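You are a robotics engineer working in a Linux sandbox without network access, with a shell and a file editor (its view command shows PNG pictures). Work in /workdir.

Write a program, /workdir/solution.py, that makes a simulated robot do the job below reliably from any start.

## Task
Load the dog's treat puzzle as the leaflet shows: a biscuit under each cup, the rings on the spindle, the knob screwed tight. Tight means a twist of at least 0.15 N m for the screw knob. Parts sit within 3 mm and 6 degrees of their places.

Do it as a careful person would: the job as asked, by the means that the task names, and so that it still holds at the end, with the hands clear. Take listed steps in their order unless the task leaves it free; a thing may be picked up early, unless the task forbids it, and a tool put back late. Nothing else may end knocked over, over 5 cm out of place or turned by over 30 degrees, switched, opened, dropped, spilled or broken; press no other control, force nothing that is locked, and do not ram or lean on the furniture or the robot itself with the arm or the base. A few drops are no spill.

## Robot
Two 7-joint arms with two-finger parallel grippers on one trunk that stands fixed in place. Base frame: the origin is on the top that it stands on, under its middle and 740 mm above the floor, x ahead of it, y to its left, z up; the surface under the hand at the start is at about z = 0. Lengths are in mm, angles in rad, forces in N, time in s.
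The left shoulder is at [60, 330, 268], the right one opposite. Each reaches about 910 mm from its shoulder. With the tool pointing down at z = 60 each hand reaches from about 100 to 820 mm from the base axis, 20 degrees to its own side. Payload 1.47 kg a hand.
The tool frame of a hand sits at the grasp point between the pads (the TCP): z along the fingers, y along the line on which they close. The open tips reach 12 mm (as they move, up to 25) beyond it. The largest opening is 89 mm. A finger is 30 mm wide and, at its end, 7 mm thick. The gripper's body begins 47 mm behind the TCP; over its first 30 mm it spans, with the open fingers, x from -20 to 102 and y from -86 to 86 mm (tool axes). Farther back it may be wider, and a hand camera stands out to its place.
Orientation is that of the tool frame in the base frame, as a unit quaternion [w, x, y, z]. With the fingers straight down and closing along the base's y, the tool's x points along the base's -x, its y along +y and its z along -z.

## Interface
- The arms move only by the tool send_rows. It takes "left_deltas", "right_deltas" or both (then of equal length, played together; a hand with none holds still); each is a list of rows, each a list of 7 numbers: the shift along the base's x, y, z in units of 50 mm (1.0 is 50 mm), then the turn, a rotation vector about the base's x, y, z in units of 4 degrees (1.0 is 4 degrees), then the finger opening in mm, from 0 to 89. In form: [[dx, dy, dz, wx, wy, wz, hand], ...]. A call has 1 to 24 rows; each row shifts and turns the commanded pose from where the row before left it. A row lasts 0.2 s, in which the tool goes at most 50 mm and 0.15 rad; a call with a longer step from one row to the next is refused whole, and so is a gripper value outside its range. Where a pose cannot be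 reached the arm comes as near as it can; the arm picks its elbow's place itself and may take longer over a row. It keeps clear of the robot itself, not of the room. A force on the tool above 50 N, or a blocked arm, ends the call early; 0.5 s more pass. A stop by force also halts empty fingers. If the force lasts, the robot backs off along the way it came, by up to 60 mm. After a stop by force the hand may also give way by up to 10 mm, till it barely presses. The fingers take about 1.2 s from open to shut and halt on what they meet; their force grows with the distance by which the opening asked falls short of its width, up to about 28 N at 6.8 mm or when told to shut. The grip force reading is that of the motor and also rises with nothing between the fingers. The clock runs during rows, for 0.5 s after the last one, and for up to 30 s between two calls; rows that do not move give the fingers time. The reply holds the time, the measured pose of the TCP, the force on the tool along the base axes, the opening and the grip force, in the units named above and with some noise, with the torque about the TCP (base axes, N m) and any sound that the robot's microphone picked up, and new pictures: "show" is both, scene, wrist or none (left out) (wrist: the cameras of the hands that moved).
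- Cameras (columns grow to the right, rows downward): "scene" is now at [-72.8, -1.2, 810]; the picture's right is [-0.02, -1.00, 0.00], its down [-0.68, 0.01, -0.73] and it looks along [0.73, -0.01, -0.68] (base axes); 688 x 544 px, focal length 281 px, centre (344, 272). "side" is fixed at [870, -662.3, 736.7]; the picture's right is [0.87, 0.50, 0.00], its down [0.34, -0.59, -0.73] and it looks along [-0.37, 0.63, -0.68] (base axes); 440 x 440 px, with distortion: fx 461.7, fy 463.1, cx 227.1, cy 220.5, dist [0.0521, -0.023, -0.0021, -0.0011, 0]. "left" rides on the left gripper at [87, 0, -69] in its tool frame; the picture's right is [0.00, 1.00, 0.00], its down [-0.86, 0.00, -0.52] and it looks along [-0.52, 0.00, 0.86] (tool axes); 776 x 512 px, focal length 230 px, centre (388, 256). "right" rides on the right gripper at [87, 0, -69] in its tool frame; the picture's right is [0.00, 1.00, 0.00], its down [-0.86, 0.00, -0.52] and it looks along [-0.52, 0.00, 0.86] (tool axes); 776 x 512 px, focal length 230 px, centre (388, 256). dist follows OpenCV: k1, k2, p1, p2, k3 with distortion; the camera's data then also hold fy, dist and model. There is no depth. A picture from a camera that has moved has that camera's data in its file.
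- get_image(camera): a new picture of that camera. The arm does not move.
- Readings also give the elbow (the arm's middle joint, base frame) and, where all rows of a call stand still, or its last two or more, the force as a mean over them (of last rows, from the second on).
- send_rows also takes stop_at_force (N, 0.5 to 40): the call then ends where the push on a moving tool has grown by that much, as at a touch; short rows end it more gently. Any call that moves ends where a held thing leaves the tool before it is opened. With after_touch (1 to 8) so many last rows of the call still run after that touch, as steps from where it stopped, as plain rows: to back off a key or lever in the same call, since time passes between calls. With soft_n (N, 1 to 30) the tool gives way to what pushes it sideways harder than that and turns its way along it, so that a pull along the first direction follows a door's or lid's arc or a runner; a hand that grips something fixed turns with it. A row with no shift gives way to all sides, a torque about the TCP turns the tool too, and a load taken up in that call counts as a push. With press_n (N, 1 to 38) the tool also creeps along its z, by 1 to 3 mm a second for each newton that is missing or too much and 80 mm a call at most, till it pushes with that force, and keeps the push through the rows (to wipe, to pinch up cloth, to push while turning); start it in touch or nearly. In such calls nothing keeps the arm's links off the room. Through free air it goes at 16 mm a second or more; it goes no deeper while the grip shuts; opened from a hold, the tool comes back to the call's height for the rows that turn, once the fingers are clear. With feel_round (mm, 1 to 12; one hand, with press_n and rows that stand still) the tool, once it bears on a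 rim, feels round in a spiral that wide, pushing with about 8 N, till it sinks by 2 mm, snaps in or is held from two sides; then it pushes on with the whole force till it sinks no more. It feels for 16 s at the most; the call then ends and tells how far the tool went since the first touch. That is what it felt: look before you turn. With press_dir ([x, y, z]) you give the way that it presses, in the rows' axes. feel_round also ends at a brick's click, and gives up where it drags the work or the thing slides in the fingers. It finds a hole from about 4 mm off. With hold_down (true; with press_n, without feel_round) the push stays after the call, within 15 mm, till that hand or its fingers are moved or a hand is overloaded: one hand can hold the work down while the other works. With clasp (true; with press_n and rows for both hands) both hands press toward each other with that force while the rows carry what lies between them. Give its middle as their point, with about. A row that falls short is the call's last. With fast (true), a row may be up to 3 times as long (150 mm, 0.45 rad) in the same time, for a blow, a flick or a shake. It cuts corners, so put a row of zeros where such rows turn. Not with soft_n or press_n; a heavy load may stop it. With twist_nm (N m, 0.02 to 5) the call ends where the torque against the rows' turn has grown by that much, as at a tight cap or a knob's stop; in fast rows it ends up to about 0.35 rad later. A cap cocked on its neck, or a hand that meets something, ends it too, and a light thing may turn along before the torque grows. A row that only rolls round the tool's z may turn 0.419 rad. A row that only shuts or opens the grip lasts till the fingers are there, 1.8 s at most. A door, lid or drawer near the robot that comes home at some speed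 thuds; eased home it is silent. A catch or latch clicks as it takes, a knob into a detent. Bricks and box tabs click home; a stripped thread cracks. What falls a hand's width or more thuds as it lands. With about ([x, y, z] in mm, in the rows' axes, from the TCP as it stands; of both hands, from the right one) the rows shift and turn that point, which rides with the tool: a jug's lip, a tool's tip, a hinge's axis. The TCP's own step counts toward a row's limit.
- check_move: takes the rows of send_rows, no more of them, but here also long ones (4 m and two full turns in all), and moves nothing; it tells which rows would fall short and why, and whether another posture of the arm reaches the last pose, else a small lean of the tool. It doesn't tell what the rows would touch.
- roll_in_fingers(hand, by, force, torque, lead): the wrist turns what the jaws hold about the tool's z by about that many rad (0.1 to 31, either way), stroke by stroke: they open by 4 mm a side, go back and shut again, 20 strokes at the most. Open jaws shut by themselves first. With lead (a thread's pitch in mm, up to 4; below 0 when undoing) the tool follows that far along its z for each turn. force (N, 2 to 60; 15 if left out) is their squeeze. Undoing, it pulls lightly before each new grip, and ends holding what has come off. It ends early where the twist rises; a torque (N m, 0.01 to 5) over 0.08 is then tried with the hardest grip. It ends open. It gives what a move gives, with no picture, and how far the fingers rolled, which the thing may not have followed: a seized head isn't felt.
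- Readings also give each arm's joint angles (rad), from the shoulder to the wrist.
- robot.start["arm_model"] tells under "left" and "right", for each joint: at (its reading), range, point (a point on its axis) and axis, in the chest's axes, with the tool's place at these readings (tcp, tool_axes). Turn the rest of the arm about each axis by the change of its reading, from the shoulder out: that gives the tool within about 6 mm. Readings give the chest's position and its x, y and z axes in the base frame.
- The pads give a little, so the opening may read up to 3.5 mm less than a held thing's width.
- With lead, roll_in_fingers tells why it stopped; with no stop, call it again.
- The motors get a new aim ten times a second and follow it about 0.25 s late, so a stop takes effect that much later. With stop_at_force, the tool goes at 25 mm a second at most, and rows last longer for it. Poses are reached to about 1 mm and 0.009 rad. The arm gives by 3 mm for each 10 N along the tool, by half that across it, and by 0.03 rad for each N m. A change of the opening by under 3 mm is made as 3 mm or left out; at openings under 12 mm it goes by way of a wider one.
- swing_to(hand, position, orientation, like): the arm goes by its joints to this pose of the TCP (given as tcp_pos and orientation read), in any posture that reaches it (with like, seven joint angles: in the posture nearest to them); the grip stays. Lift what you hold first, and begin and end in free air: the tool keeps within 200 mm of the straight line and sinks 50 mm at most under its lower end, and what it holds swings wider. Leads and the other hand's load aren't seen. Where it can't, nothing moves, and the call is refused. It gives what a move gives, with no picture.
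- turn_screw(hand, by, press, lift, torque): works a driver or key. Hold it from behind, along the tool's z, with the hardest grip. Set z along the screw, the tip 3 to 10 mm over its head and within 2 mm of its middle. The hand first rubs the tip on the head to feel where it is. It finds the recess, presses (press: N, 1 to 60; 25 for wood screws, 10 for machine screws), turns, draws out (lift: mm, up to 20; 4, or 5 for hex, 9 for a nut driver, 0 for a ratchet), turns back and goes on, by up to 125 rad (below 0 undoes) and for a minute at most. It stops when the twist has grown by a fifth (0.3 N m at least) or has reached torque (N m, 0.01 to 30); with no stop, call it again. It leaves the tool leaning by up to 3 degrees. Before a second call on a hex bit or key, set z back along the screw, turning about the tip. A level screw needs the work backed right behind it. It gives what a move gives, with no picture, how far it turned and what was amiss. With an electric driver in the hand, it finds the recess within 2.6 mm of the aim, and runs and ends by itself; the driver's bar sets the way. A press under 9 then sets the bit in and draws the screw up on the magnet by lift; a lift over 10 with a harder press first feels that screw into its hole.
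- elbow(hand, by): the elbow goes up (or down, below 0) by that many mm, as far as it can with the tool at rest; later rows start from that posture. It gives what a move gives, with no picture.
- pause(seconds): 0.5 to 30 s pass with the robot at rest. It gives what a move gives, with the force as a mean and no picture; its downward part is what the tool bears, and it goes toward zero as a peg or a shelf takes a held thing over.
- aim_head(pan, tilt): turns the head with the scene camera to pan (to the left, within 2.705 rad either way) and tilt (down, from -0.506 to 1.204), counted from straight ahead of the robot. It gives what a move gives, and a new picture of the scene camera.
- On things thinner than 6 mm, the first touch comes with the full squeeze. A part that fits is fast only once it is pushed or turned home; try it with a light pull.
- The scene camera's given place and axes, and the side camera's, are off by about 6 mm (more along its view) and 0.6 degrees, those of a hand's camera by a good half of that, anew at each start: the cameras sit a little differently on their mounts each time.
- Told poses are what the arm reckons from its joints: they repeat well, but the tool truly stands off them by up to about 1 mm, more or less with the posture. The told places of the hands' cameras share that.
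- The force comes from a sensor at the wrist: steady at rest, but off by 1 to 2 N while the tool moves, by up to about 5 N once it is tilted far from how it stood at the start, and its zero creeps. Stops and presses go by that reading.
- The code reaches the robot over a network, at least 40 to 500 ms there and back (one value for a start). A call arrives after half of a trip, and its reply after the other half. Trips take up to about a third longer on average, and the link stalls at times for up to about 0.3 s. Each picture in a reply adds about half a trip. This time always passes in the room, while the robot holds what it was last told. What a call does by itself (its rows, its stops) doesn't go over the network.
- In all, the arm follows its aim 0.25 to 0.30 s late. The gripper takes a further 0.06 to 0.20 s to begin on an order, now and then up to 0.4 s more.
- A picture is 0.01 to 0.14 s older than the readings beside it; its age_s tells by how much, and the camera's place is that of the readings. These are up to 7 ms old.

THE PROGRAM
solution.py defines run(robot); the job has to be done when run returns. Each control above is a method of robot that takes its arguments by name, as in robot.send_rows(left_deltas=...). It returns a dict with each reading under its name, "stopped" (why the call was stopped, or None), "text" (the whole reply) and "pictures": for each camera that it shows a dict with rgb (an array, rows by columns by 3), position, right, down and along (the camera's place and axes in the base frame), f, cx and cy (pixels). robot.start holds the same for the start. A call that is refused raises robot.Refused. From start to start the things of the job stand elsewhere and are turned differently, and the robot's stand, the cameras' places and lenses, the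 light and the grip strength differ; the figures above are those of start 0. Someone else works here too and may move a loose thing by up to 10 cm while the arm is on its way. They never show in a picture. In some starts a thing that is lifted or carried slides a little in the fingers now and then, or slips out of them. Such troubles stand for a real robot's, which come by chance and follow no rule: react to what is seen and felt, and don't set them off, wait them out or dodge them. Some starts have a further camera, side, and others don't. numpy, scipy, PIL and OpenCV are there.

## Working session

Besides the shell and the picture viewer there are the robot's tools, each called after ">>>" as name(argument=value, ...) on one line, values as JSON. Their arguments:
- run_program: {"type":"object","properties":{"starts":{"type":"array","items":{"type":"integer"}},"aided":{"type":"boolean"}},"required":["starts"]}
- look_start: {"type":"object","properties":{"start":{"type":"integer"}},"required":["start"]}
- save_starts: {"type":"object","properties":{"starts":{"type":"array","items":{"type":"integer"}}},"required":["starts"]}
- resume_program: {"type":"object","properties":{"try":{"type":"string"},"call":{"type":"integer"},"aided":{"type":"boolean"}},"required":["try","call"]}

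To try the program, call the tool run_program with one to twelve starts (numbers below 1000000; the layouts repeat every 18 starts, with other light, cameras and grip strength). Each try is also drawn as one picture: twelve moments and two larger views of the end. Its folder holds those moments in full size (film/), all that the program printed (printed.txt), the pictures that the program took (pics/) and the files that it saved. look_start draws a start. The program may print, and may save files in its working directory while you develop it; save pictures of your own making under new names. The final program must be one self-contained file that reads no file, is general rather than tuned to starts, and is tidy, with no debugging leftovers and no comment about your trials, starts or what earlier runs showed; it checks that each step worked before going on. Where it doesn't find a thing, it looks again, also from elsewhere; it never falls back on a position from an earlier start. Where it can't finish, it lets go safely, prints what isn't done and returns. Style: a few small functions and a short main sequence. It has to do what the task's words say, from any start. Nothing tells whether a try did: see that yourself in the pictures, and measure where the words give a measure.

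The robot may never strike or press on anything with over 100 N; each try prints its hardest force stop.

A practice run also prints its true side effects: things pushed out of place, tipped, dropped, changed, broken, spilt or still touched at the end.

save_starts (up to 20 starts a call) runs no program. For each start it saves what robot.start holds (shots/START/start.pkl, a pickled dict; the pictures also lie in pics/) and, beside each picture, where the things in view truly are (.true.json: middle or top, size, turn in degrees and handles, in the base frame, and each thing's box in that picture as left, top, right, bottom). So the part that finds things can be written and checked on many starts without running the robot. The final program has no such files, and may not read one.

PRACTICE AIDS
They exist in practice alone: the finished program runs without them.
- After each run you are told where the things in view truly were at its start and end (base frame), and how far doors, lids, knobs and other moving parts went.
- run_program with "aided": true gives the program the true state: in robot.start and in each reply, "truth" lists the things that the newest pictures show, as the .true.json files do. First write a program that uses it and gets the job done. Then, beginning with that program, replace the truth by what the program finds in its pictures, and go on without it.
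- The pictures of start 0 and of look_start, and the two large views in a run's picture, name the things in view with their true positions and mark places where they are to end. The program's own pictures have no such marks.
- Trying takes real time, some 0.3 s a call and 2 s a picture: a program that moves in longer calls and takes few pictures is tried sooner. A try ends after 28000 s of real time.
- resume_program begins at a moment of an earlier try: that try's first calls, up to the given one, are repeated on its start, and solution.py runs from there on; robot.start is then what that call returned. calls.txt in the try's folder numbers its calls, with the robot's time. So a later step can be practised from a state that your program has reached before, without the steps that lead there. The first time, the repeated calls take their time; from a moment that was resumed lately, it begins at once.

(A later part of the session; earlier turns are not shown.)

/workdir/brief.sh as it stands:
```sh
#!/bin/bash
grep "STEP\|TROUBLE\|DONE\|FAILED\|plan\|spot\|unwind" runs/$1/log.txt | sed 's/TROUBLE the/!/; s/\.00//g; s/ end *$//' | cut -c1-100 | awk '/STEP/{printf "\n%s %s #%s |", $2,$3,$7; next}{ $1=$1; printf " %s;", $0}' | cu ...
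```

>>> run_program(starts=[21,31,3,13,29,35], aided=true)

```text
start 21: the program ran to its end; ended at 1032 s after 421 calls; force stops 0; side effects: none; picture: runs/025_start21/film.png
truly, at the start (base frame, mm): puzzle board middle [480.0, -24.0, 46.0], turned -160.0 degrees; marrow biscuit middle [472.0, -426.0, 14.0], turned 74.0 degrees; red puzzle cup middle [432.0, 157.0, 28.0], turned -169.0 degrees; marrow biscuit middle [486.0, -378.0, 14.0], turned 74.0 degrees; yellow puzzle cup middle [437.0, 241.0, 28.0], turned 106.0 degrees; marrow biscuit middle [501.0, -330.0, 14.0], turned 74.0 degrees; green puzzle cup middle [442.0, 306.0, 28.0], turned 71.0 degrees; marrow biscuit middle [515.0, -282.0, 14.0], turned 74.0 degrees; blue puzzle cup middle [444.0, 370.0, 28.0], turned 111.0 degrees; ring biscuit middle [413.0, -372.0, 10.0], turned 74.0 degrees; chew ring middle [519.0, 160.0, 10.0], turned 131.0 degrees; ring biscuit middle [436.0, -295.0, 10.0], turned 74.0 degrees; chew ring middle [515.0, 263.0, 10.0], turned 86.0 degrees; screw knob middle [521.0, 349.0, 18.0], turned 86.0 degrees; leaflet middle [192.0, -65.0, 133.0], turned 91.0 degrees; parts tray middle [479.0, 271.0, 7.0], turned 86.0 degrees
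truly, at the end (base frame, mm): puzzle board middle [479.0, -24.0, 46.0], turned -160.0 degrees; marrow biscuit middle [374.0, -19.0, 31.0], turned 139.0 degrees; red puzzle cup middle [585.0, -30.0, 45.0], turned -179.0 degrees; marrow biscuit middle [403.0, -97.0, 31.0], turned 79.0 degrees; yellow puzzle cup middle [403.0, -98.0, 45.0], turned 21.0 degrees; marrow biscuit middle [557.0, 49.0, 31.0], turned 109.0 degrees; green puzzle cup middle [557.0, 49.0, 45.0], turned 21.0 degrees; marrow biscuit middle [586.0, -29.0, 31.0], turned 64.0 degrees; blue puzzle cup middle [371.0, -18.0, 45.0], turned 57.0 degrees; ring biscuit middle [479.0, -25.0, 57.0], turned 114.0 degrees; chew ring middle [479.0, -24.0, 45.0], turned 147.0 degrees; ring biscuit middle [479.0, -23.0, 33.0], turned 93.0 degrees; chew ring middle [479.0, -24.0, 69.0], turned 45.0 degrees; screw knob middle [479.0, -24.0, 89.0], turned 34.0 degrees; treat tray middle [455.0, -343.0, 7.0], turned 74.0 degrees; parts tray middle [479.0, 271.0, 7.0], turned 86.0 degrees
The puzzle is loaded and its knob is tight.

start 31: the program ran to its end; ended at 1084 s after 447 calls; force stops 0; side effects: none; picture: runs/025_start31/film.png
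truly, at the start (base frame, mm): puzzle board middle [457.0, -99.0, 46.0], turned -1.0 degrees; marrow biscuit middle [558.0, -411.0, 14.0], turned 87.0 degrees; red puzzle cup middle [567.0, 86.0, 24.0], turned -37.0 degrees; marrow biscuit middle [560.0, -361.0, 14.0], turned 87.0 degrees; yellow puzzle cup middle [450.0, 239.0, 28.0], turned 110.0 degrees; marrow biscuit middle [562.0, -311.0, 14.0], turned 87.0 degrees; green puzzle cup middle [450.0, 304.0, 28.0], turned 75.0 degrees; marrow biscuit middle [564.0, -261.0, 14.0], turned 87.0 degrees; blue puzzle cup middle [448.0, 368.0, 28.0], turned 115.0 degrees; ring biscuit middle [487.0, -373.0, 10.0], turned 87.0 degrees; chew ring middle [526.0, 184.0, 10.0], turned 90.0 degrees; ring biscuit middle [491.0, -293.0, 10.0], turned 87.0 degrees; chew ring middle [526.0, 266.0, 10.0], turned 90.0 degrees; screw knob middle [526.0, 352.0, 18.0], turned 90.0 degrees; treat tray middle [521.0, -334.0, 7.0], turned 87.0 degrees; parts tray middle [490.0, 272.0, 7.0], turned 90.0 degrees
truly, at the end (base frame, mm): puzzle board middle [455.0, -101.0, 46.0], turned 7.0 degrees; marrow biscuit middle [557.0, -130.0, 31.0], turned 124.0 degrees; red puzzle cup middle [353.0, -71.0, 45.0], turned -60.0 degrees; marrow biscuit middle [362.0, -154.0, 31.0], turned 139.0 degrees; yellow puzzle cup middle [547.0, -48.0, 45.0], turned 97.0 degrees; marrow biscuit middle [546.0, -47.0, 31.0], turned 35.0 degrees; green puzzle cup middle [362.0, -154.0, 45.0], turned 7.0 degrees; marrow biscuit middle [352.0, -70.0, 31.0], turned 94.0 degrees; blue puzzle cup middle [555.0, -131.0, 45.0], turned 78.0 degrees; ring biscuit middle [455.0, -101.0, 33.0], turned 120.0 degrees; chew ring middle [455.0, -101.0, 45.0], turned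 97.0 degrees; ring biscuit middle [455.0, -101.0, 57.0], turned 124.0 degrees; chew ring middle [454.0, -101.0, 69.0], turned 52.0 degrees; screw knob middle [455.0, -101.0, 89.0], turned 35.0 degrees; treat tray middle [521.0, -334.0, 7.0], turned 87.0 degrees; parts tray middle [490.0, 272.0, 7.0], turned 90.0 degrees
Trying again, as the marrow biscuit is not where it was.
The puzzle is loaded and its knob is tight.

start 3: the program ran to its end; ended at 991 s after 428 calls; force stops 0; side effects: none; picture: runs/025_start3/film.png
truly, at the start (base frame, mm): puzzle board middle [480.0, -24.0, 46.0], turned -160.0 degrees; marrow biscuit middle [472.0, -426.0, 14.0], turned 74.0 degrees; red puzzle cup middle [432.0, 157.0, 28.0], turned -169.0 degrees; marrow biscuit middle [486.0, -378.0, 14.0], turned 74.0 degrees; yellow puzzle cup middle [437.0, 241.0, 28.0], turned 106.0 degrees; marrow biscuit middle [501.0, -330.0, 14.0], turned 74.0 degrees; green puzzle cup middle [442.0, 306.0, 28.0], turned 71.0 degrees; marrow biscuit middle [515.0, -282.0, 14.0], turned 74.0 degrees; blue puzzle cup middle [444.0, 370.0, 28.0], turned 111.0 degrees; ring biscuit middle [413.0, -372.0, 10.0], turned 74.0 degrees; chew ring middle [519.0, 160.0, 10.0], turned 131.0 degrees; ring biscuit middle [436.0, -295.0, 10.0], turned 74.0 degrees; chew ring middle [515.0, 263.0, 10.0], turned 86.0 degrees; screw knob middle [521.0, 349.0, 18.0], turned 86.0 degrees; treat tray middle [455.0, -343.0, 7.0], turned 74.0 degrees; leaflet middle [192.0, -65.0, 133.0], turned 91.0 degrees
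truly, at the end (base frame, mm): puzzle board middle [479.0, -24.0, 46.0], turned -160.0 degrees; marrow biscuit middle [557.0, 49.0, 31.0], turned 79.0 degrees; red puzzle cup middle [586.0, -30.0, 45.0], turned -178.0 degrees; marrow biscuit middle [373.0, -18.0, 31.0], turned 125.0 degrees; yellow puzzle cup middle [403.0, -98.0, 45.0], turned 21.0 degrees; marrow biscuit middle [403.0, -97.0, 31.0], turned 79.0 degrees; green puzzle cup middle [557.0, 49.0, 45.0], turned 21.0 degrees; marrow biscuit middle [586.0, -30.0, 31.0], turned 64.0 degrees; blue puzzle cup middle [371.0, -18.0, 45.0], turned 57.0 degrees; ring biscuit middle [480.0, -24.0, 57.0], turned 121.0 degrees; chew ring middle [479.0, -25.0, 45.0], turned 150.0 degrees; ring biscuit middle [480.0, -24.0, 33.0], turned 93.0 degrees; chew ring middle [480.0, -24.0, 69.0], turned 44.0 degrees; screw knob middle [479.0, -24.0, 89.0], turned 35.0 degrees; treat tray middle [455.0, -343.0, 7.0], turned 74.0 degrees; parts tray middle [479.0, 271.0, 7.0], turned 86.0 degrees
The puzzle is loaded and its knob is tight.

start 13: the program ran to its end; ended at 982 s after 424 calls; force stops 0; side effects: none; picture: runs/025_start13/film.png
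truly, at the start (base frame, mm): puzzle board middle [457.0, -99.0, 46.0], turned -1.0 degrees; marrow biscuit middle [558.0, -411.0, 14.0], turned 87.0 degrees; red puzzle cup middle [567.0, 86.0, 24.0], turned -37.0 degrees; marrow biscuit middle [560.0, -361.0, 14.0], turned 87.0 degrees; yellow puzzle cup middle [450.0, 239.0, 28.0], turned 110.0 degrees; marrow biscuit middle [562.0, -311.0, 14.0], turned 87.0 degrees; green puzzle cup middle [450.0, 304.0, 28.0], turned 75.0 degrees; marrow biscuit middle [564.0, -261.0, 14.0], turned 87.0 degrees; blue puzzle cup middle [448.0, 368.0, 28.0], turned 115.0 degrees; ring biscuit middle [487.0, -373.0, 10.0], turned 87.0 degrees; chew ring middle [526.0, 184.0, 10.0], turned 90.0 degrees; ring biscuit middle [491.0, -293.0, 10.0], turned 87.0 degrees; chew ring middle [526.0, 266.0, 10.0], turned 90.0 degrees; screw knob middle [526.0, 352.0, 18.0], turned 90.0 degrees; leaflet middle [190.0, -50.0, 133.0], turned 90.0 degrees; treat tray middle [521.0, -334.0, 7.0], turned 87.0 degrees
truly, at the end (base frame, mm): puzzle board middle [456.0, -100.0, 46.0], turned -1.0 degrees; marrow biscuit middle [553.0, -144.0, 31.0], turned 117.0 degrees; red puzzle cup middle [358.0, -56.0, 45.0], turned -68.0 degrees; marrow biscuit middle [356.0, -140.0, 31.0], turned 132.0 degrees; yellow puzzle cup middle [555.0, -60.0, 45.0], turned 89.0 degrees; marrow biscuit middle [554.0, -59.0, 31.0], turned 72.0 degrees; green puzzle cup middle [357.0, -140.0, 45.0], turned -1.0 degrees; marrow biscuit middle [359.0, -56.0, 31.0], turned 87.0 degrees; blue puzzle cup middle [551.0, -142.0, 45.0], turned 72.0 degrees; ring biscuit middle [456.0, -100.0, 33.0], turned 116.0 degrees; chew ring middle [456.0, -100.0, 45.0], turned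 88.0 degrees; ring biscuit middle [457.0, -99.0, 57.0], turned 115.0 degrees; chew ring middle [456.0, -100.0, 69.0], turned 42.0 degrees; screw knob middle [456.0, -100.0, 89.0], turned 33.0 degrees; treat tray middle [521.0, -334.0, 7.0], turned 87.0 degrees; parts tray middle [490.0, 272.0, 7.0], turned 90.0 degrees
The puzzle is loaded and its knob is tight.

start 29: the program ran to its end; ended at 1246 s after 477 calls; force stops 0; side effects: none; picture: runs/025_start29/film.png
truly, at the start (base frame, mm): puzzle board middle [488.0, -106.0, 46.0], turned 83.0 degrees; marrow biscuit middle [585.0, -482.0, 14.0], turned 94.0 degrees; red puzzle cup middle [501.0, 127.0, 28.0], turned 91.0 degrees; marrow biscuit middle [582.0, -432.0, 14.0], turned 94.0 degrees; yellow puzzle cup middle [499.0, 192.0, 28.0], turned 111.0 degrees; marrow biscuit middle [578.0, -382.0, 14.0], turned 94.0 degrees; green puzzle cup middle [498.0, 257.0, 28.0], turned 76.0 degrees; marrow biscuit middle [575.0, -332.0, 14.0], turned 94.0 degrees; blue puzzle cup middle [494.0, 321.0, 28.0], turned 116.0 degrees; ring biscuit middle [511.0, -452.0, 10.0], turned 94.0 degrees; chew ring middle [592.0, 130.0, 10.0], turned 15.0 degrees; ring biscuit middle [505.0, -372.0, 10.0], turned 94.0 degrees; chew ring middle [574.0, 221.0, 10.0], turned 91.0 degrees; screw knob middle [572.0, 307.0, 18.0], turned 91.0 degrees; leaflet middle [269.0, -126.0, 133.0], turned 89.0 degrees; parts tray middle [538.0, 226.0, 7.0], turned 91.0 degrees
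truly, at the end (base frame, mm): puzzle board middle [481.0, -103.0, 46.0], turned 89.0 degrees; marrow biscuit middle [522.0, -201.0, 31.0], turned 123.0 degrees; red puzzle cup middle [438.0, -200.0, 45.0], turned 89.0 degrees; marrow biscuit middle [438.0, -199.0, 31.0], turned 168.0 degrees; yellow puzzle cup middle [442.0, -4.0, 45.0], turned 89.0 degrees; marrow biscuit middle [526.0, -6.0, 31.0], turned 138.0 degrees; green puzzle cup middle [522.0, -202.0, 45.0], turned 29.0 degrees; marrow biscuit middle [443.0, -4.0, 31.0], turned -180.0 degrees; blue puzzle cup middle [523.0, -6.0, 45.0], turned 89.0 degrees; ring biscuit middle [481.0, -102.0, 33.0], turned 153.0 degrees; chew ring middle [482.0, -104.0, 69.0], turned 13.0 degrees; ring biscuit middle [482.0, -102.0, 57.0], turned 142.0 degrees; chew ring middle [482.0, -103.0, 45.0], turned 61.0 degrees; screw knob middle [481.0, -103.0, 89.0], turned 32.0 degrees; treat tray middle [540.0, -410.0, 7.0], turned 94.0 degrees; parts tray middle [538.0, 226.0, 7.0], turned 91.0 degrees
Trying again, as the chew ring is not where it was.
Trying again, as the ring biscuit has slipped out.
Trying again, as the chew ring is not where it was.
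The puzzle is loaded and its knob is tight.

start 35: the program ran to its end; ended at 1043 s after 430 calls; force stops 0; side effects: none; picture: runs/025_start35/film.png
truly, at the start (base frame, mm): puzzle board middle [549.0, -65.0, 46.0], turned 0.0 degrees; marrow biscuit middle [567.0, -465.0, 14.0], turned 68.0 degrees; red puzzle cup middle [489.0, 50.0, 24.0], turned 64.0 degrees; marrow biscuit middle [586.0, -419.0, 14.0], turned 68.0 degrees; yellow puzzle cup middle [500.0, 189.0, 28.0], turned 110.0 degrees; marrow biscuit middle [605.0, -373.0, 14.0], turned 68.0 degrees; green puzzle cup middle [500.0, 254.0, 28.0], turned 75.0 degrees; marrow biscuit middle [624.0, -326.0, 14.0], turned 68.0 degrees; blue puzzle cup middle [498.0, 318.0, 28.0], turned 115.0 degrees; ring biscuit middle [514.0, -405.0, 10.0], turned 68.0 degrees; chew ring middle [576.0, 134.0, 10.0], turned 90.0 degrees; ring biscuit middle [544.0, -331.0, 10.0], turned 68.0 degrees; chew ring middle [576.0, 216.0, 10.0], turned 90.0 degrees; screw knob middle [576.0, 302.0, 18.0], turned 90.0 degrees; leaflet middle [246.0, -132.0, 133.0], turned 99.0 degrees; parts tray middle [540.0, 222.0, 7.0], turned 90.0 degrees
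truly, at the end (base frame, mm): puzzle board middle [549.0, -66.0, 46.0], turned 4.0 degrees; marrow biscuit middle [645.0, -17.0, 31.0], turned 117.0 degrees; red puzzle cup middle [448.0, -31.0, 45.0], turned 100.0 degrees; marrow biscuit middle [455.0, -115.0, 31.0], turned 72.0 degrees; yellow puzzle cup middle [644.0, -18.0, 45.0], turned 94.0 degrees; marrow biscuit middle [651.0, -102.0, 31.0], turned 103.0 degrees; green puzzle cup middle [455.0, -115.0, 45.0], turned 65.0 degrees; marrow biscuit middle [448.0, -31.0, 31.0], turned 87.0 degrees; blue puzzle cup middle [648.0, -100.0, 45.0], turned 76.0 degrees; ring biscuit middle [551.0, -67.0, 33.0], turned 116.0 degrees; chew ring middle [550.0, -66.0, 69.0], turned 99.0 degrees; ring biscuit middle [550.0, -65.0, 57.0], turned 102.0 degrees; chew ring middle [550.0, -66.0, 45.0], turned 49.0 degrees; screw knob middle [549.0, -66.0, 89.0], turned -28.0 degrees; treat tray middle [559.0, -381.0, 7.0], turned 68.0 degrees; parts tray middle [541.0, 223.0, 7.0], turned 90.0 degrees
The puzzle is loaded and its knob is tight.
```

```bash
cd /workdir && ls runs | tail -8 && for r in 025_start29 025_start31 025_start35; do echo "== $r"; ./brief.sh $r; echo; grep "calibrated\|board v" runs/$r/log.txt | awk 'NR<=12 || NR%12==0' | cut -c1-150; done
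```

```text
023_start31
023_start33
025_start13
025_start21
025_start29
025_start3
025_start31
025_start35
== 025_start29

marrow biscuit #0 | plan 0.28 right [135 0] (0 14 0) gap 13.80;
marrow biscuit #0 | plan 0.35 right [135 0] (0 14 0) gap 14.04;
marrow biscuit #0 | plan 0.13 right [175 0] (0 14 0) gap 15.98;
marrow biscuit #0 | plan 0.07 right [175 0] (0 14 0) gap 24.29;
red cup #0 | plan 0.15 left [135 0] (0 14 0) gap 16.23;
yellow cup #0 | plan 0.10 left [170 0] (0 14 0) gap 18.25;
green cup #0 | plan 0.95 left [180 10] (0 14 0) gap 18.56;
blue cup #0 | plan 0.07 left [180 0] (0 14 0) gap 26.46;
ring biscuit #0 | plan 0.12 right [155 0] (0 14 0) gap 16.80;
chew ring #0 | plan 0.13 left [175 0] (0 14 0) gap 15.66; ! chew ring is not where it was [573.16 223.16 53.10];
chew ring #1 | plan 0.11 left [175 0] (0 14 0) gap 17.39;
ring biscuit #0 | plan 0.07 right [175 0] (0 14 0) gap 29.64; ! ring biscuit has slipped out [501.37 -323.36 131.90];
ring biscuit #1 | plan 0.07 right [175 0] (0 14 0) gap 29.17;
chew ring #0 | plan 2.42 left [145 0] (-10 7 0) gap 7.12; ! chew ring is not where it was [582.40 135.81 53.52];
chew ring #1 | plan 2.55 left [145 0] (-10 7 0) gap 6.72;
screw knob #0 | plan 0.09 left [180 0] (0 14 0) gap 19.07;

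calibrated [-0.67 0.42 7.11] [0.05 0.04 0.15] board [486.36 -107.30] 83.26 rms [0.10 0.09 0.15 0.14]
calibrated [-0.67 0.42 7.11] [0.05 0.04 0.15] board [486.36 -107.30] 83.26 rms [0.10 0.09 0.14 0.13]
calibrated [-0.67 0.42 7.11] [0.05 0.04 0.15] board [486.36 -107.30] 83.26 rms [0.10 0.09 0.14 0.13]
calibrated [2.69 -0.51 1.41] [-0.00 0.39 0.15] board [486.38 -105.25] 83.35 rms [0.17 0.06 0.21 0.13]
calibrated [2.68 -0.52 1.41] [-0.01 0.39 0.15] board [486.38 -105.25] 83.35 rms [0.17 0.06 0.21 0.13]
calibrated [2.68 -0.52 1.41] [-0.01 0.39 0.15] board [486.38 -105.25] 83.35 rms [0.17 0.06 0.21 0.13]
   board v14 [486.59 -105.17 0.04] [-0.01 0.00 0.00] like 0.78
   board v15 [486.75 -105.39 -0.04] [-0.02 -0.00 0.03] like 0.70
   board v16 [486.43 -105.45 -0.32] [-0.11 -0.04 -0.01] like 0.75
   board v17 [486.60 -105.48 -0.09] [-0.06 -0.02 0.01] like 0.70
   board v18 [486.64 -105.39 0.07] [-0.02 -0.03 -0.03] like 0.84
   board v23 [486.10 -105.32 0.05] [0.02 0.07 0.01] like 0.77
   board v50 [486.16 -107.07 -0.29] [-0.02 0.07 -0.06] like 0.78
   board v74 [486.30 -107.18 0.47] [-0.05 0.15 -0.03] like 0.83
   board v119 [486.09 -107.40 0.08] [-0.10 0.12 -0.10] like 0.77
   board v146 [480.30 -102.29 0.13] [-0.00 0.05 -0.09] like 0.84
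== 025_start31

marrow biscuit #0 | plan 0.32 right [230 0] (0 14 0) gap 14.49;
marrow biscuit #0 | plan 0.31 right [180 0] (0 14 0) gap 11.14; ! marrow biscuit is not where it was [561.58 -310.80 64.88];
marrow biscuit #1 | plan 0.89 right [265 0] (-5 14 0) gap 13.09;
marrow biscuit #0 | plan 0.31 right [175 0] (0 14 0) gap 11.20;
marrow biscuit #0 | plan 0.10 right [175 0] (0 14 0) gap 17.67;
red cup #0 | plan 0.07 left [155 0] (0 14 0) gap 24.04;
yellow cup #0 | plan 0.10 left [170 0] (0 14 0) gap 18.33;
green cup #0 | plan 0.12 left [185 0] (0 14 0) gap 17.79;
blue cup #0 | plan 0.92 left [185 10] (0 14 0) gap 28.66;
ring biscuit #0 | plan 0.10 right [180 0] (0 14 0) gap 18.10;
chew ring #0 | plan 0.65 left [135 0] (-5 14 0) gap 10.15;
ring biscuit #0 | plan 0.07 right [185 0] (0 14 0) gap 30.70;
chew ring #0 | plan 0.10 left [175 0] (0 14 0) gap 17.47;
screw knob #0 | plan 0.08 left [180 0] (0 14 0) gap 20.23;

calibrated [0.76 0.46 -9.81] [0.11 -0.13 0.01] board [455.40 -99.95] -1.05 rms [0.08 0.05 0.10 0.09]
calibrated [0.76 0.46 -9.81] [0.11 -0.13 0.01] board [455.40 -99.95] -1.05 rms [0.08 0.04 0.10 0.09]
calibrated [0.76 0.46 -9.81] [0.11 -0.13 0.01] board [455.40 -99.95] -1.05 rms [0.08 0.04 0.10 0.09]
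calibrated [-0.09 2.17 1.62] [-0.01 -0.07 -0.04] board [456.33 -99.13] -1.04 rms [0.13 0.05 0.13 0.11]
calibrated [-0.09 2.17 1.62] [-0.01 -0.07 -0.04] board [456.33 -99.13] -1.04 rms [0.13 0.05 0.12 0.11]
calibrated [-0.09 2.17 1.62] [-0.01 -0.07 -0.04] board [456.33 -99.13] -1.04 rms [0.13 0.05 0.12 0.11]
   board v14 [456.18 -99.31 0.16] [-0.03 -0.03 -0.03] like 0.76
   board v15 [456.04 -99.54 0.12] [-0.03 -0.08 0.07] like 0.80
   board v16 [456.25 -99.54 0.06] [-0.09 -0.06 -0.04] like 0.79
   board v21 [456.15 -98.91 0.16] [-0.04 -0.01 -0.00] like 0.75
   board v33 [456.28 -98.35 0.20] [0.02 -0.00 -0.07] like 0.78
   board v34 [456.23 -98.57 0.20] [-0.02 -0.00 -0.03] like 0.76
   board v61 [455.39 -100.31 0.02] [0.05 -0.03 -0.02] like 0.80
   board v85 [455.84 -99.81 0.31] [-0.03 -0.06 -0.03] like 0.64
   board v109 [456.20 -99.21 0.00] [-0.14 0.01 -0.06] like 0.70
   board v136 [454.30 -100.16 0.01] [0.02 -0.01 0.02] like 0.75
== 025_start35

marrow biscuit #0 | plan 0.24 right [205 0] (0 14 0) gap 13.31;
marrow biscuit #0 | plan 0.32 right [160 0] (0 14 0) gap 11.11;
marrow biscuit #0 | plan 0.29 right [205 0] (0 14 0) gap 13.60;
marrow biscuit #0 | plan 0.08 right [170 0] (0 14 0) gap 21.80;
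red cup #0 | plan 0.27 left [115 0] (0 14 0) gap 13.89;
yellow cup #0 | plan 0.94 left [165 10] (5 14 0) gap 18.79;
green cup #0 | plan 0.14 left [165 0] (0 14 0) gap 17.52;
blue cup #0 | plan 1.91 left [180 20] (5 14 0) gap 27.58;
ring biscuit #0 | plan 0.10 right [165 0] (0 14 0) gap 17.37;
chew ring #0 | plan 0.21 left [180 0] (0 14 0) gap 13.22;
ring biscuit #0 | plan 0.08 right [175 0] (0 14 0) gap 24.92;
chew ring #0 | plan 0.69 left [140 0] (-5 14 0) gap 9.58;
screw knob #0 | plan 0.08 left [180 0] (0 14 0) gap 20.44;

calibrated [-3.28 2.70 -7.45] [-0.25 0.13 -0.33] board [550.12 -66.21] -0.21 rms [0.12 0.14 0.08 0.10]
calibrated [-3.27 2.67 -7.45] [-0.25 0.13 -0.33] board [550.12 -66.21] -0.21 rms [0.11 0.14 0.08 0.10]
calibrated [-3.27 2.67 -7.45] [-0.25 0.13 -0.33] board [550.12 -66.21] -0.21 rms [0.11 0.14 0.08 0.10]
calibrated [-2.12 0.31 -0.20] [0.04 0.31 0.16] board [548.69 -65.05] 0.14 rms [0.11 0.12 0.15 0.15]
calibrated [-2.13 0.31 -0.20] [0.04 0.32 0.16] board [548.70 -65.05] 0.14 rms [0.10 0.11 0.15 0.14]
calibrated [-2.13 0.31 -0.20] [0.04 0.32 0.16] board [548.70 -65.05] 0.14 rms [0.10 0.11 0.15 0.14]
   board v14 [549.06 -65.05 -0.43] [0.11 0.04 0.02] like 0.79
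   board v15 [549.30 -64.70 -0.61] [0.07 0.03 0.05] like 0.81
   board v16 [548.99 -64.70 -0.21] [0.24 0.05 -0.05] like 0.71
   board v21 [549.22 -65.70 0.16] [0.07 0.02 -0.05] like 0.73
   board v22 [549.05 -65.86 -0.20] [0.05 0.02 0.01] like 0.73
   board v23 [548.97 -65.62 0.33] [0.01 0.04 0.02] like 0.67
   board v50 [550.00 -66.66 -0.35] [0.13 -0.04 -0.81] like 0.79
   board v74 [550.12 -65.92 0.28] [0.02 0.01 -0.17] like 0.77
   board v95 [548.71 -65.42 0.02] [-0.05 0.06 0.22] like 0.76
   board v115 [550.11 -66.14 -0.11] [0.03 -0.06 -0.02] like 0.81
```

```bash
cd /workdir && for r in 025_start29 025_start31 025_start35 025_start13; do echo "== $r"; awk '/STEP screw/{f=1} f' runs/$r/log.txt | grep "board\|roll\|twist\|check\|pre \|insert" | cut -c1-210 | head -40; done
```

```text
== 025_start29
  pre v132 [571.66 305.06 3.67] [-0.07 0.01 -0.36] like 0.47 TRUE [0.35 1.95 0.33] tilt 0
   board v133 [486.34 -107.48 0.00] [-0.06 0.06 -0.01] like 0.81
   board v134 [486.32 -107.62 0.17] [-0.06 0.05 -0.01] like 0.77
  insert gap 14.54 [-0.21 0.11 -14.54] (-0.50 0.30 0.10) 36.00 25.70
  insert gap 9.74 [0.10 0.00 -9.74] (-2.00 -1.80 1.20) 36.00 25.80
   board v135 [485.75 -106.66 0.67] [0.04 0.01 0.14] like 0.21
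   board v135 [481.16 -102.17 0.15] [0.00 0.13 0.13] like 0.81
  check [0.19 -0.02 10.57] 0.31
  pre v139 [481.47 -102.04 85.20] [0.02 0.12 0.01] like 0.39 TRUE [0.53 1.04 -0.20] tilt 0
  roll 1006.10 [480.58 -99.28 112.43] 0.03 53.50 [0.39 0.19 0.12 2.16 -0.03 0.79 1.42] 545.00  (fingers rolled: 2.793 strokes: 2)
  roll 1020.00 [480.88 -100.78 112.03] 0.03 52.00 [0.39 0.19 0.11 2.17 -0.03 0.79 1.42] 546.00  (fingers rolled: 2.793 strokes: 2)
  roll 1034.10 [479.38 -99.78 112.23] 0.02 54.00 [0.39 0.19 0.12 2.17 -0.03 0.78 1.43] 546.00  (fingers rolled: 2.793 strokes: 2)
  roll 1047.80 [480.18 -100.48 111.63] 0.01 53.50 [0.40 0.19 0.11 2.17 -0.04 0.78 1.44] 546.00  (fingers rolled: 2.793 strokes: 2)
  roll 1061.70 [478.78 -99.28 111.03] 0.01 53.20 [0.39 0.19 0.12 2.17 -0.04 0.79 1.44] 546.00  (fingers rolled: 2.793 strokes: 2)
  roll 1075.70 [479.88 -100.48 110.13] 0.00 54.00 [0.39 0.19 0.11 2.17 -0.03 0.78 1.43] 546.00  (fingers rolled: 2.793 strokes: 2)
  roll 1089.60 [478.88 -99.28 110.33] 0.01 53.50 [0.39 0.19 0.12 2.17 -0.03 0.78 1.43] 546.00  (fingers rolled: 2.793 strokes: 2)
  roll 1103.30 [480.38 -100.98 109.63] 0.02 53.20 [0.39 0.20 0.11 2.17 -0.02 0.78 1.42] 545.00  (fingers rolled: 2.793 strokes: 2)
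  roll 1117.60 [478.98 -98.78 109.63] 0.02 54.00 [0.39 0.19 0.12 2.17 -0.03 0.77 1.43] 546.10  (fingers rolled: 2.793 strokes: 2)
  roll 1131.70 [478.68 -98.88 108.73] 0.02 53.50 [0.39 0.20 0.12 2.17 -0.03 0.78 1.43] 545.10  (fingers rolled: 2.793 strokes: 2)
  roll 1145.30 [478.78 -99.68 108.53] 0.01 53.20 [0.39 0.20 0.11 2.17 -0.03 0.78 1.43] 545.00  (fingers rolled: 2.793 strokes: 2)
  roll 1159.20 [479.88 -100.28 107.93] 0.01 54.00 [0.39 0.20 0.11 2.17 -0.03 0.78 1.43] 544.90  (fingers rolled: 2.793 strokes: 2)
  roll 1173.20 [479.68 -99.98 107.83] 0.00 52.40 [0.39 0.20 0.11 2.17 -0.03 0.77 1.43] 544.90  (fingers rolled: 2.793 strokes: 2)
  roll 1194.20 [480.68 -100.58 108.23] 0.02 53.20 [0.17 0.21 0.34 2.17 -0.10 0.77 -0.78] 545.00 the twist at the wrist rose to the torqu (fingers rolled: 1.501 strokes: 3)
  twist 0.26 (0.30 -1.00 -1.10) -102.66 34.80
   board v140 [480.81 -102.23 0.47] [-0.01 -0.00 0.92] like 0.30
   board v140 [480.10 -102.32 -0.11] [-0.03 0.06 0.02] like 0.78
  check [-0.01 -0.02 0.07] 0.12
   board v142 [480.27 -102.40 -0.13] [0.01 0.00 -0.02] like 0.85
  check [0.01 0.12 -0.43] 0.96
   board v144 [480.13 -102.55 -0.34] [-0.05 0.02 0.06] like 0.75
  check [0.75 0.19 0.46] 0.44
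   board v146 [480.30 -102.29 0.13] [-0.00 0.05 -0.09] like 0.84
  check [0.08 0.37 0.25] 0.66
   board v148 [479.94 -102.24 -0.09] [0.04 0.04 0.02] like 0.80
  check [0.82 0.14 0.22] 1.10
== 025_start31
  pre v120 [525.74 351.29 3.39] [-0.04 -0.11 -0.37] like 0.64 TRUE [0.26 0.70 0.61] tilt 0
   board v121 [455.66 -99.97 -0.11] [-0.01 0.01 0.00] like 0.77
   board v122 [455.31 -100.01 -0.26] [0.01 0.02 0.01] like 0.79
  insert gap 10.54 [0.05 -0.06 -10.54] (-0.10 -0.30 0.10) 36.10 21.50
   board v123 [455.40 -100.09 0.18] [0.02 -0.02 0.01] like 0.71
  check [0.31 -0.12 10.94] 0.49
  pre v127 [455.04 -99.78 83.98] [-0.38 0.47 -1.30] like 0.58 TRUE [0.96 0.78 1.02] tilt 0
  roll 849.70 [455.79 -99.24 109.56] 0.00 53.60 [0.63 0.13 -0.10 2.25 0.02 0.76 1.38] 551.10  (fingers rolled: 2.793 strokes: 2)
  roll 863.40 [455.39 -98.74 109.06] 0.00 52.10 [0.57 0.13 -0.04 2.25 0.01 0.76 1.39] 551.20  (fingers rolled: 2.793 strokes: 2)
  roll 876.50 [454.49 -98.24 108.26] 0.01 54.00 [0.53 0.13 0.00 2.25 -0.01 0.76 1.41] 551.00  (fingers rolled: 2.793 strokes: 2)
  roll 890.20 [454.69 -98.84 108.36] 0.00 53.60 [0.49 0.13 0.04 2.25 -0.01 0.76 1.40] 550.90  (fingers rolled: 2.793 strokes: 2)
  roll 903.60 [455.79 -100.24 108.16] 0.00 53.20 [0.46 0.13 0.06 2.25 -0.01 0.75 1.41] 551.00  (fingers rolled: 2.793 strokes: 2)
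  roll 917.30 [454.69 -99.04 107.06] 0.00 54.00 [0.45 0.13 0.08 2.26 -0.01 0.75 1.41] 550.90  (fingers rolled: 2.793 strokes: 2)
  roll 930.90 [454.99 -99.44 106.26] -0.01 53.60 [0.43 0.14 0.10 2.25 -0.01 0.76 1.41] 551.00  (fingers rolled: 2.793 strokes: 2)
  roll 944.50 [454.99 -99.84 105.56] -0.01 53.60 [0.42 0.14 0.11 2.26 -0.01 0.74 1.41] 550.90  (fingers rolled: 2.793 strokes: 2)
  roll 958.20 [454.19 -99.04 105.16] 0.00 54.00 [0.41 0.14 0.12 2.26 -0.02 0.74 1.42] 551.00  (fingers rolled: 2.793 strokes: 2)
  roll 971.80 [455.79 -101.04 104.76] -0.01 53.60 [0.41 0.14 0.12 2.25 -0.03 0.75 1.42] 550.90  (fingers rolled: 2.793 strokes: 2)
  roll 985.60 [454.79 -99.54 104.36] 0.00 53.60 [0.40 0.14 0.13 2.26 -0.03 0.74 1.43] 550.90  (fingers rolled: 2.793 strokes: 2)
  roll 999.30 [454.49 -99.54 103.16] -0.01 54.00 [0.39 0.14 0.14 2.26 -0.03 0.74 1.42] 550.90  (fingers rolled: 2.793 strokes: 2)
  roll 1012.90 [454.69 -99.94 102.86] 0.00 53.20 [0.39 0.14 0.14 2.26 -0.03 0.74 1.42] 551.10  (fingers rolled: 2.793 strokes: 2)
  roll 1033.10 [455.19 -99.84 102.56] 0.00 53.60 [0.29 0.15 0.24 2.26 -0.05 0.73 0.12] 550.20 the twist at the wrist rose to the torqu (fingers rolled: 1.082 strokes: 3)
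  twist 0.13 (-0.40 -0.90 1.30) -154.82 35.30
  twist 0.15 (0.10 -1.00 1.00) -155.87 35.30
  twist 0.10 (0.00 -0.50 0.50) -156.46 35.30
  twist 0.24 (-0.60 -0.60 1.70) -157.27 35.30
   board v128 [454.69 -100.23 0.32] [-0.01 -0.00 1.13] like 0.22
   board v128 [454.17 -100.54 -0.17] [-0.08 0.09 -0.37] like 0.74
  check [-0.12 -0.03 0.10] 0.04
   board v130 [454.23 -101.01 0.15] [-0.07 -0.02 0.03] like 0.78
  check [0.63 0.04 0.24] 0.40
   board v132 [454.11 -100.26 -0.13] [-0.03 0.00 0.02] like 0.76
  check [0.52 0.05 0.74] 0.98
   board v134 [454.29 -100.93 -0.23] [0.06 0.08 -0.10] like 0.75
  check [0.25 0.09 -0.24] 1.70
   board v136 [454.30 -100.16 0.01] [0.02 -0.01 0.02] like 0.75
  check [0.44 -0.18 -0.09] 1.09
== 025_start35
  pre v113 [577.51 302.48 3.30] [0.06 -0.21 0.09] like 0.61 TRUE [-0.51 0.52 0.70] tilt 0
   board v114 [550.17 -66.38 -0.14] [0.02 -0.04 0.02] like 0.80
   board v115 [550.11 -66.14 -0.11] [0.03 -0.06 -0.02] like 0.81
  insert gap 10.69 [-0.22 0.08 -10.69] (0.50 0.00 1.20) 36.10 24.70
   board v116 [550.27 -66.32 -0.02] [0.08 -0.00 0.06] like 0.73
  check [0.25 -0.16 10.66] 0.29
  pre v120 [550.53 -66.44 85.10] [-0.07 -0.03 0.02] like 0.35 TRUE [-0.52 1.44 -0.10] tilt 0
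  roll 811.10 [549.14 -65.30 111.09] 0.01 54.00 [0.70 0.43 -0.23 1.84 0.12 0.89 1.32] 513.90  (fingers rolled: 2.793 strokes: 2)
  roll 824.80 [548.04 -63.80 111.69] 0.02 52.10 [0.61 0.42 -0.13 1.84 0.06 0.89 1.36] 514.90  (fingers rolled: 2.793 strokes: 2)
  roll 838.20 [549.34 -65.50 110.59] 0.01 53.60 [0.59 0.42 -0.10 1.84 0.06 0.89 1.36] 515.10  (fingers rolled: 2.793 strokes: 2)
  roll 851.90 [549.04 -65.20 110.49] 0.01 53.60 [0.57 0.41 -0.08 1.85 0.04 0.88 1.37] 515.00  (fingers rolled: 2.793 strokes: 2)
  roll 865.20 [548.54 -63.90 110.19] 0.00 52.10 [0.56 0.42 -0.07 1.84 0.04 0.89 1.38] 514.00  (fingers rolled: 2.793 strokes: 2)
  roll 878.90 [549.04 -65.40 110.69] 0.01 53.60 [0.55 0.42 -0.06 1.84 0.04 0.88 1.38] 514.90  (fingers rolled: 2.793 strokes: 2)
  roll 892.50 [549.94 -65.60 109.79] 0.01 53.60 [0.54 0.41 -0.05 1.85 0.03 0.87 1.38] 515.00  (fingers rolled: 2.793 strokes: 2)
  roll 906.30 [549.74 -66.00 108.99] 0.02 52.10 [0.54 0.42 -0.04 1.84 0.02 0.88 1.38] 514.10  (fingers rolled: 2.793 strokes: 2)
  roll 919.70 [549.64 -65.90 107.89] 0.01 54.00 [0.53 0.42 -0.04 1.84 0.02 0.88 1.39] 513.90  (fingers rolled: 2.793 strokes: 2)
  roll 933.10 [549.64 -65.90 107.39] 0.01 53.60 [0.53 0.42 -0.04 1.84 0.02 0.88 1.39] 513.90  (fingers rolled: 2.793 strokes: 2)
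  roll 946.70 [549.64 -65.70 106.69] 0.01 53.20 [0.53 0.43 -0.04 1.84 0.02 0.88 1.38] 513.00  (fingers rolled: 2.793 strokes: 2)
  roll 959.80 [549.84 -66.10 105.69] 0.01 54.00 [0.53 0.42 -0.04 1.84 0.02 0.87 1.38] 513.10  (fingers rolled: 2.793 strokes: 2)
  roll 973.60 [549.64 -65.90 105.69] 0.02 53.20 [0.53 0.42 -0.04 1.84 0.02 0.87 1.39] 513.00  (fingers rolled: 2.793 strokes: 2)
  roll 995.40 [550.14 -66.10 105.19] 0.01 53.20 [0.35 0.43 0.16 1.84 -0.09 0.88 0.24] 511.90 the twist at the wrist rose to the torqu (fingers rolled: 1.92 strokes: 3)
  twist 0.37 (0.30 0.70 2.00) -162.17 35.00
   board v121 [549.36 -66.44 0.72] [0.01 0.06 0.84] like 0.31
   board v121 [548.73 -66.43 -0.17] [-0.00 0.08 0.41] like 0.67
  check [-0.09 -0.14 0.09] 0.31
   board v123 [548.95 -65.70 -0.52] [0.13 0.04 -0.03] like 0.79
  check [-0.12 0.26 -0.10] 1.45
   board v125 [549.05 -66.50 0.23] [-0.00 -0.01 0.03] like 0.68
  check [-0.19 -0.43 0.77] 1.28
   board v127 [548.50 -65.71 -0.13] [0.05 -0.00 -0.03] like 0.77
  check [0.78 0.62 0.95] 0.29
   board v129 [548.66 -66.62 0.12] [0.02 -0.02 0.06] like 0.71
  check [-0.36 0.76 -0.49] 1.66
== 025_start13
  pre v109 [525.96 352.46 3.38] [-0.01 -0.01 -0.30] like 0.62 TRUE [0.04 -0.46 0.62] tilt 0
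   board v110 [455.79 -98.75 -0.11] [-0.01 0.04 0.00] like 0.81
   board v111 [455.76 -98.91 0.14] [-0.02 0.04 -0.00] like 0.81
  insert gap 10.13 [0.16 -0.17 -10.13] (0.70 0.20 0.20) 35.90 24.00
   board v112 [455.55 -98.86 0.04] [0.05 0.08 0.01] like 0.80
  check [0.14 -0.10 10.74] 0.30
  pre v116 [455.87 -98.90 84.82] [0.05 0.27 -0.23] like 0.68 TRUE [0.14 -0.10 0.18] tilt 0
  roll 754.50 [456.37 -98.57 111.43] -0.01 53.70 [0.61 0.13 -0.09 2.25 0.01 0.76 1.39] 552.10  (fingers rolled: 2.793 strokes: 2)
  roll 768.00 [456.17 -98.07 110.83] 0.00 52.10 [0.56 0.13 -0.03 2.25 0.00 0.76 1.40] 551.90  (fingers rolled: 2.793 strokes: 2)
  roll 781.50 [456.37 -98.47 109.43] -0.01 54.00 [0.52 0.13 0.01 2.25 0.00 0.76 1.40] 551.90  (fingers rolled: 2.793 strokes: 2)
  roll 794.80 [456.67 -98.67 109.03] 0.00 53.70 [0.49 0.13 0.04 2.25 -0.01 0.76 1.40] 551.00  (fingers rolled: 2.793 strokes: 2)
  roll 808.20 [456.17 -98.37 107.73] 0.00 52.10 [0.46 0.14 0.07 2.25 -0.01 0.76 1.41] 550.90  (fingers rolled: 2.793 strokes: 2)
  roll 821.50 [456.07 -98.27 107.43] 0.00 54.00 [0.44 0.14 0.09 2.25 -0.02 0.76 1.42] 551.10  (fingers rolled: 2.793 strokes: 2)
  roll 835.00 [456.97 -99.37 106.43] -0.01 53.70 [0.43 0.14 0.10 2.26 -0.01 0.74 1.40] 550.90  (fingers rolled: 2.793 strokes: 2)
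  roll 848.50 [456.37 -98.97 105.93] 0.00 53.20 [0.41 0.14 0.11 2.26 -0.02 0.74 1.41] 551.00  (fingers rolled: 2.793 strokes: 2)
  roll 862.00 [455.67 -98.27 105.03] 0.00 54.00 [0.41 0.14 0.12 2.26 -0.02 0.74 1.41] 551.10  (fingers rolled: 2.793 strokes: 2)
  roll 875.50 [456.07 -98.87 104.13] -0.01 53.70 [0.41 0.14 0.12 2.26 -0.03 0.74 1.42] 551.00  (fingers rolled: 2.793 strokes: 2)
  roll 889.00 [455.67 -98.57 103.63] 0.00 53.20 [0.40 0.14 0.13 2.26 -0.02 0.74 1.42] 551.00  (fingers rolled: 2.793 strokes: 2)
  roll 902.50 [455.77 -98.67 102.53] -0.01 54.00 [0.39 0.14 0.13 2.26 -0.02 0.73 1.41] 550.90  (fingers rolled: 2.793 strokes: 2)
  roll 916.20 [456.57 -99.17 102.33] 0.00 53.70 [0.39 0.15 0.14 2.26 -0.02 0.73 1.41] 550.10  (fingers rolled: 2.793 strokes: 2)
  roll 936.20 [455.67 -98.57 101.33] 0.00 52.90 [0.29 0.15 0.24 2.26 -0.06 0.74 0.19] 550.00 the twist at the wrist rose to the torqu (fingers rolled: 1.484 strokes: 3)
  twist 0.14 (0.70 -0.50 0.00) -158.57 34.80
  twist 0.13 (0.60 -0.10 -0.20) -159.15 34.80
  twist 0.08 (0.90 -0.50 -0.20) -159.96 34.80
  twist 0.17 (0.50 -0.30 -0.20) -160.77 34.80
  twist 0.31 (0.20 -0.40 0.10) -161.58 34.80
   board v117 [455.42 -98.84 0.04] [0.01 0.06 -0.40] like 0.76
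  check [-0.01 -0.04 -0.07] 0.27
   board v119 [455.45 -99.23 -0.12] [0.01 0.03 0.03] like 0.84
  check [-0.19 0.11 0.19] 0.86
   board v121 [455.40 -98.91 -0.10] [0.01 0.09 0.01] like 0.77
  check [0.59 -0.01 0.14] 0.59
   board v123 [455.41 -99.22 -0.05] [0.04 0.12 -0.06] like 0.81
  check [0.43 -0.29 0.09] 0.60
   board v125 [455.47 -98.68 0.18] [-0.04 0.07 0.11] like 0.81
  check [-0.23 0.66 -0.34] 0.77
```

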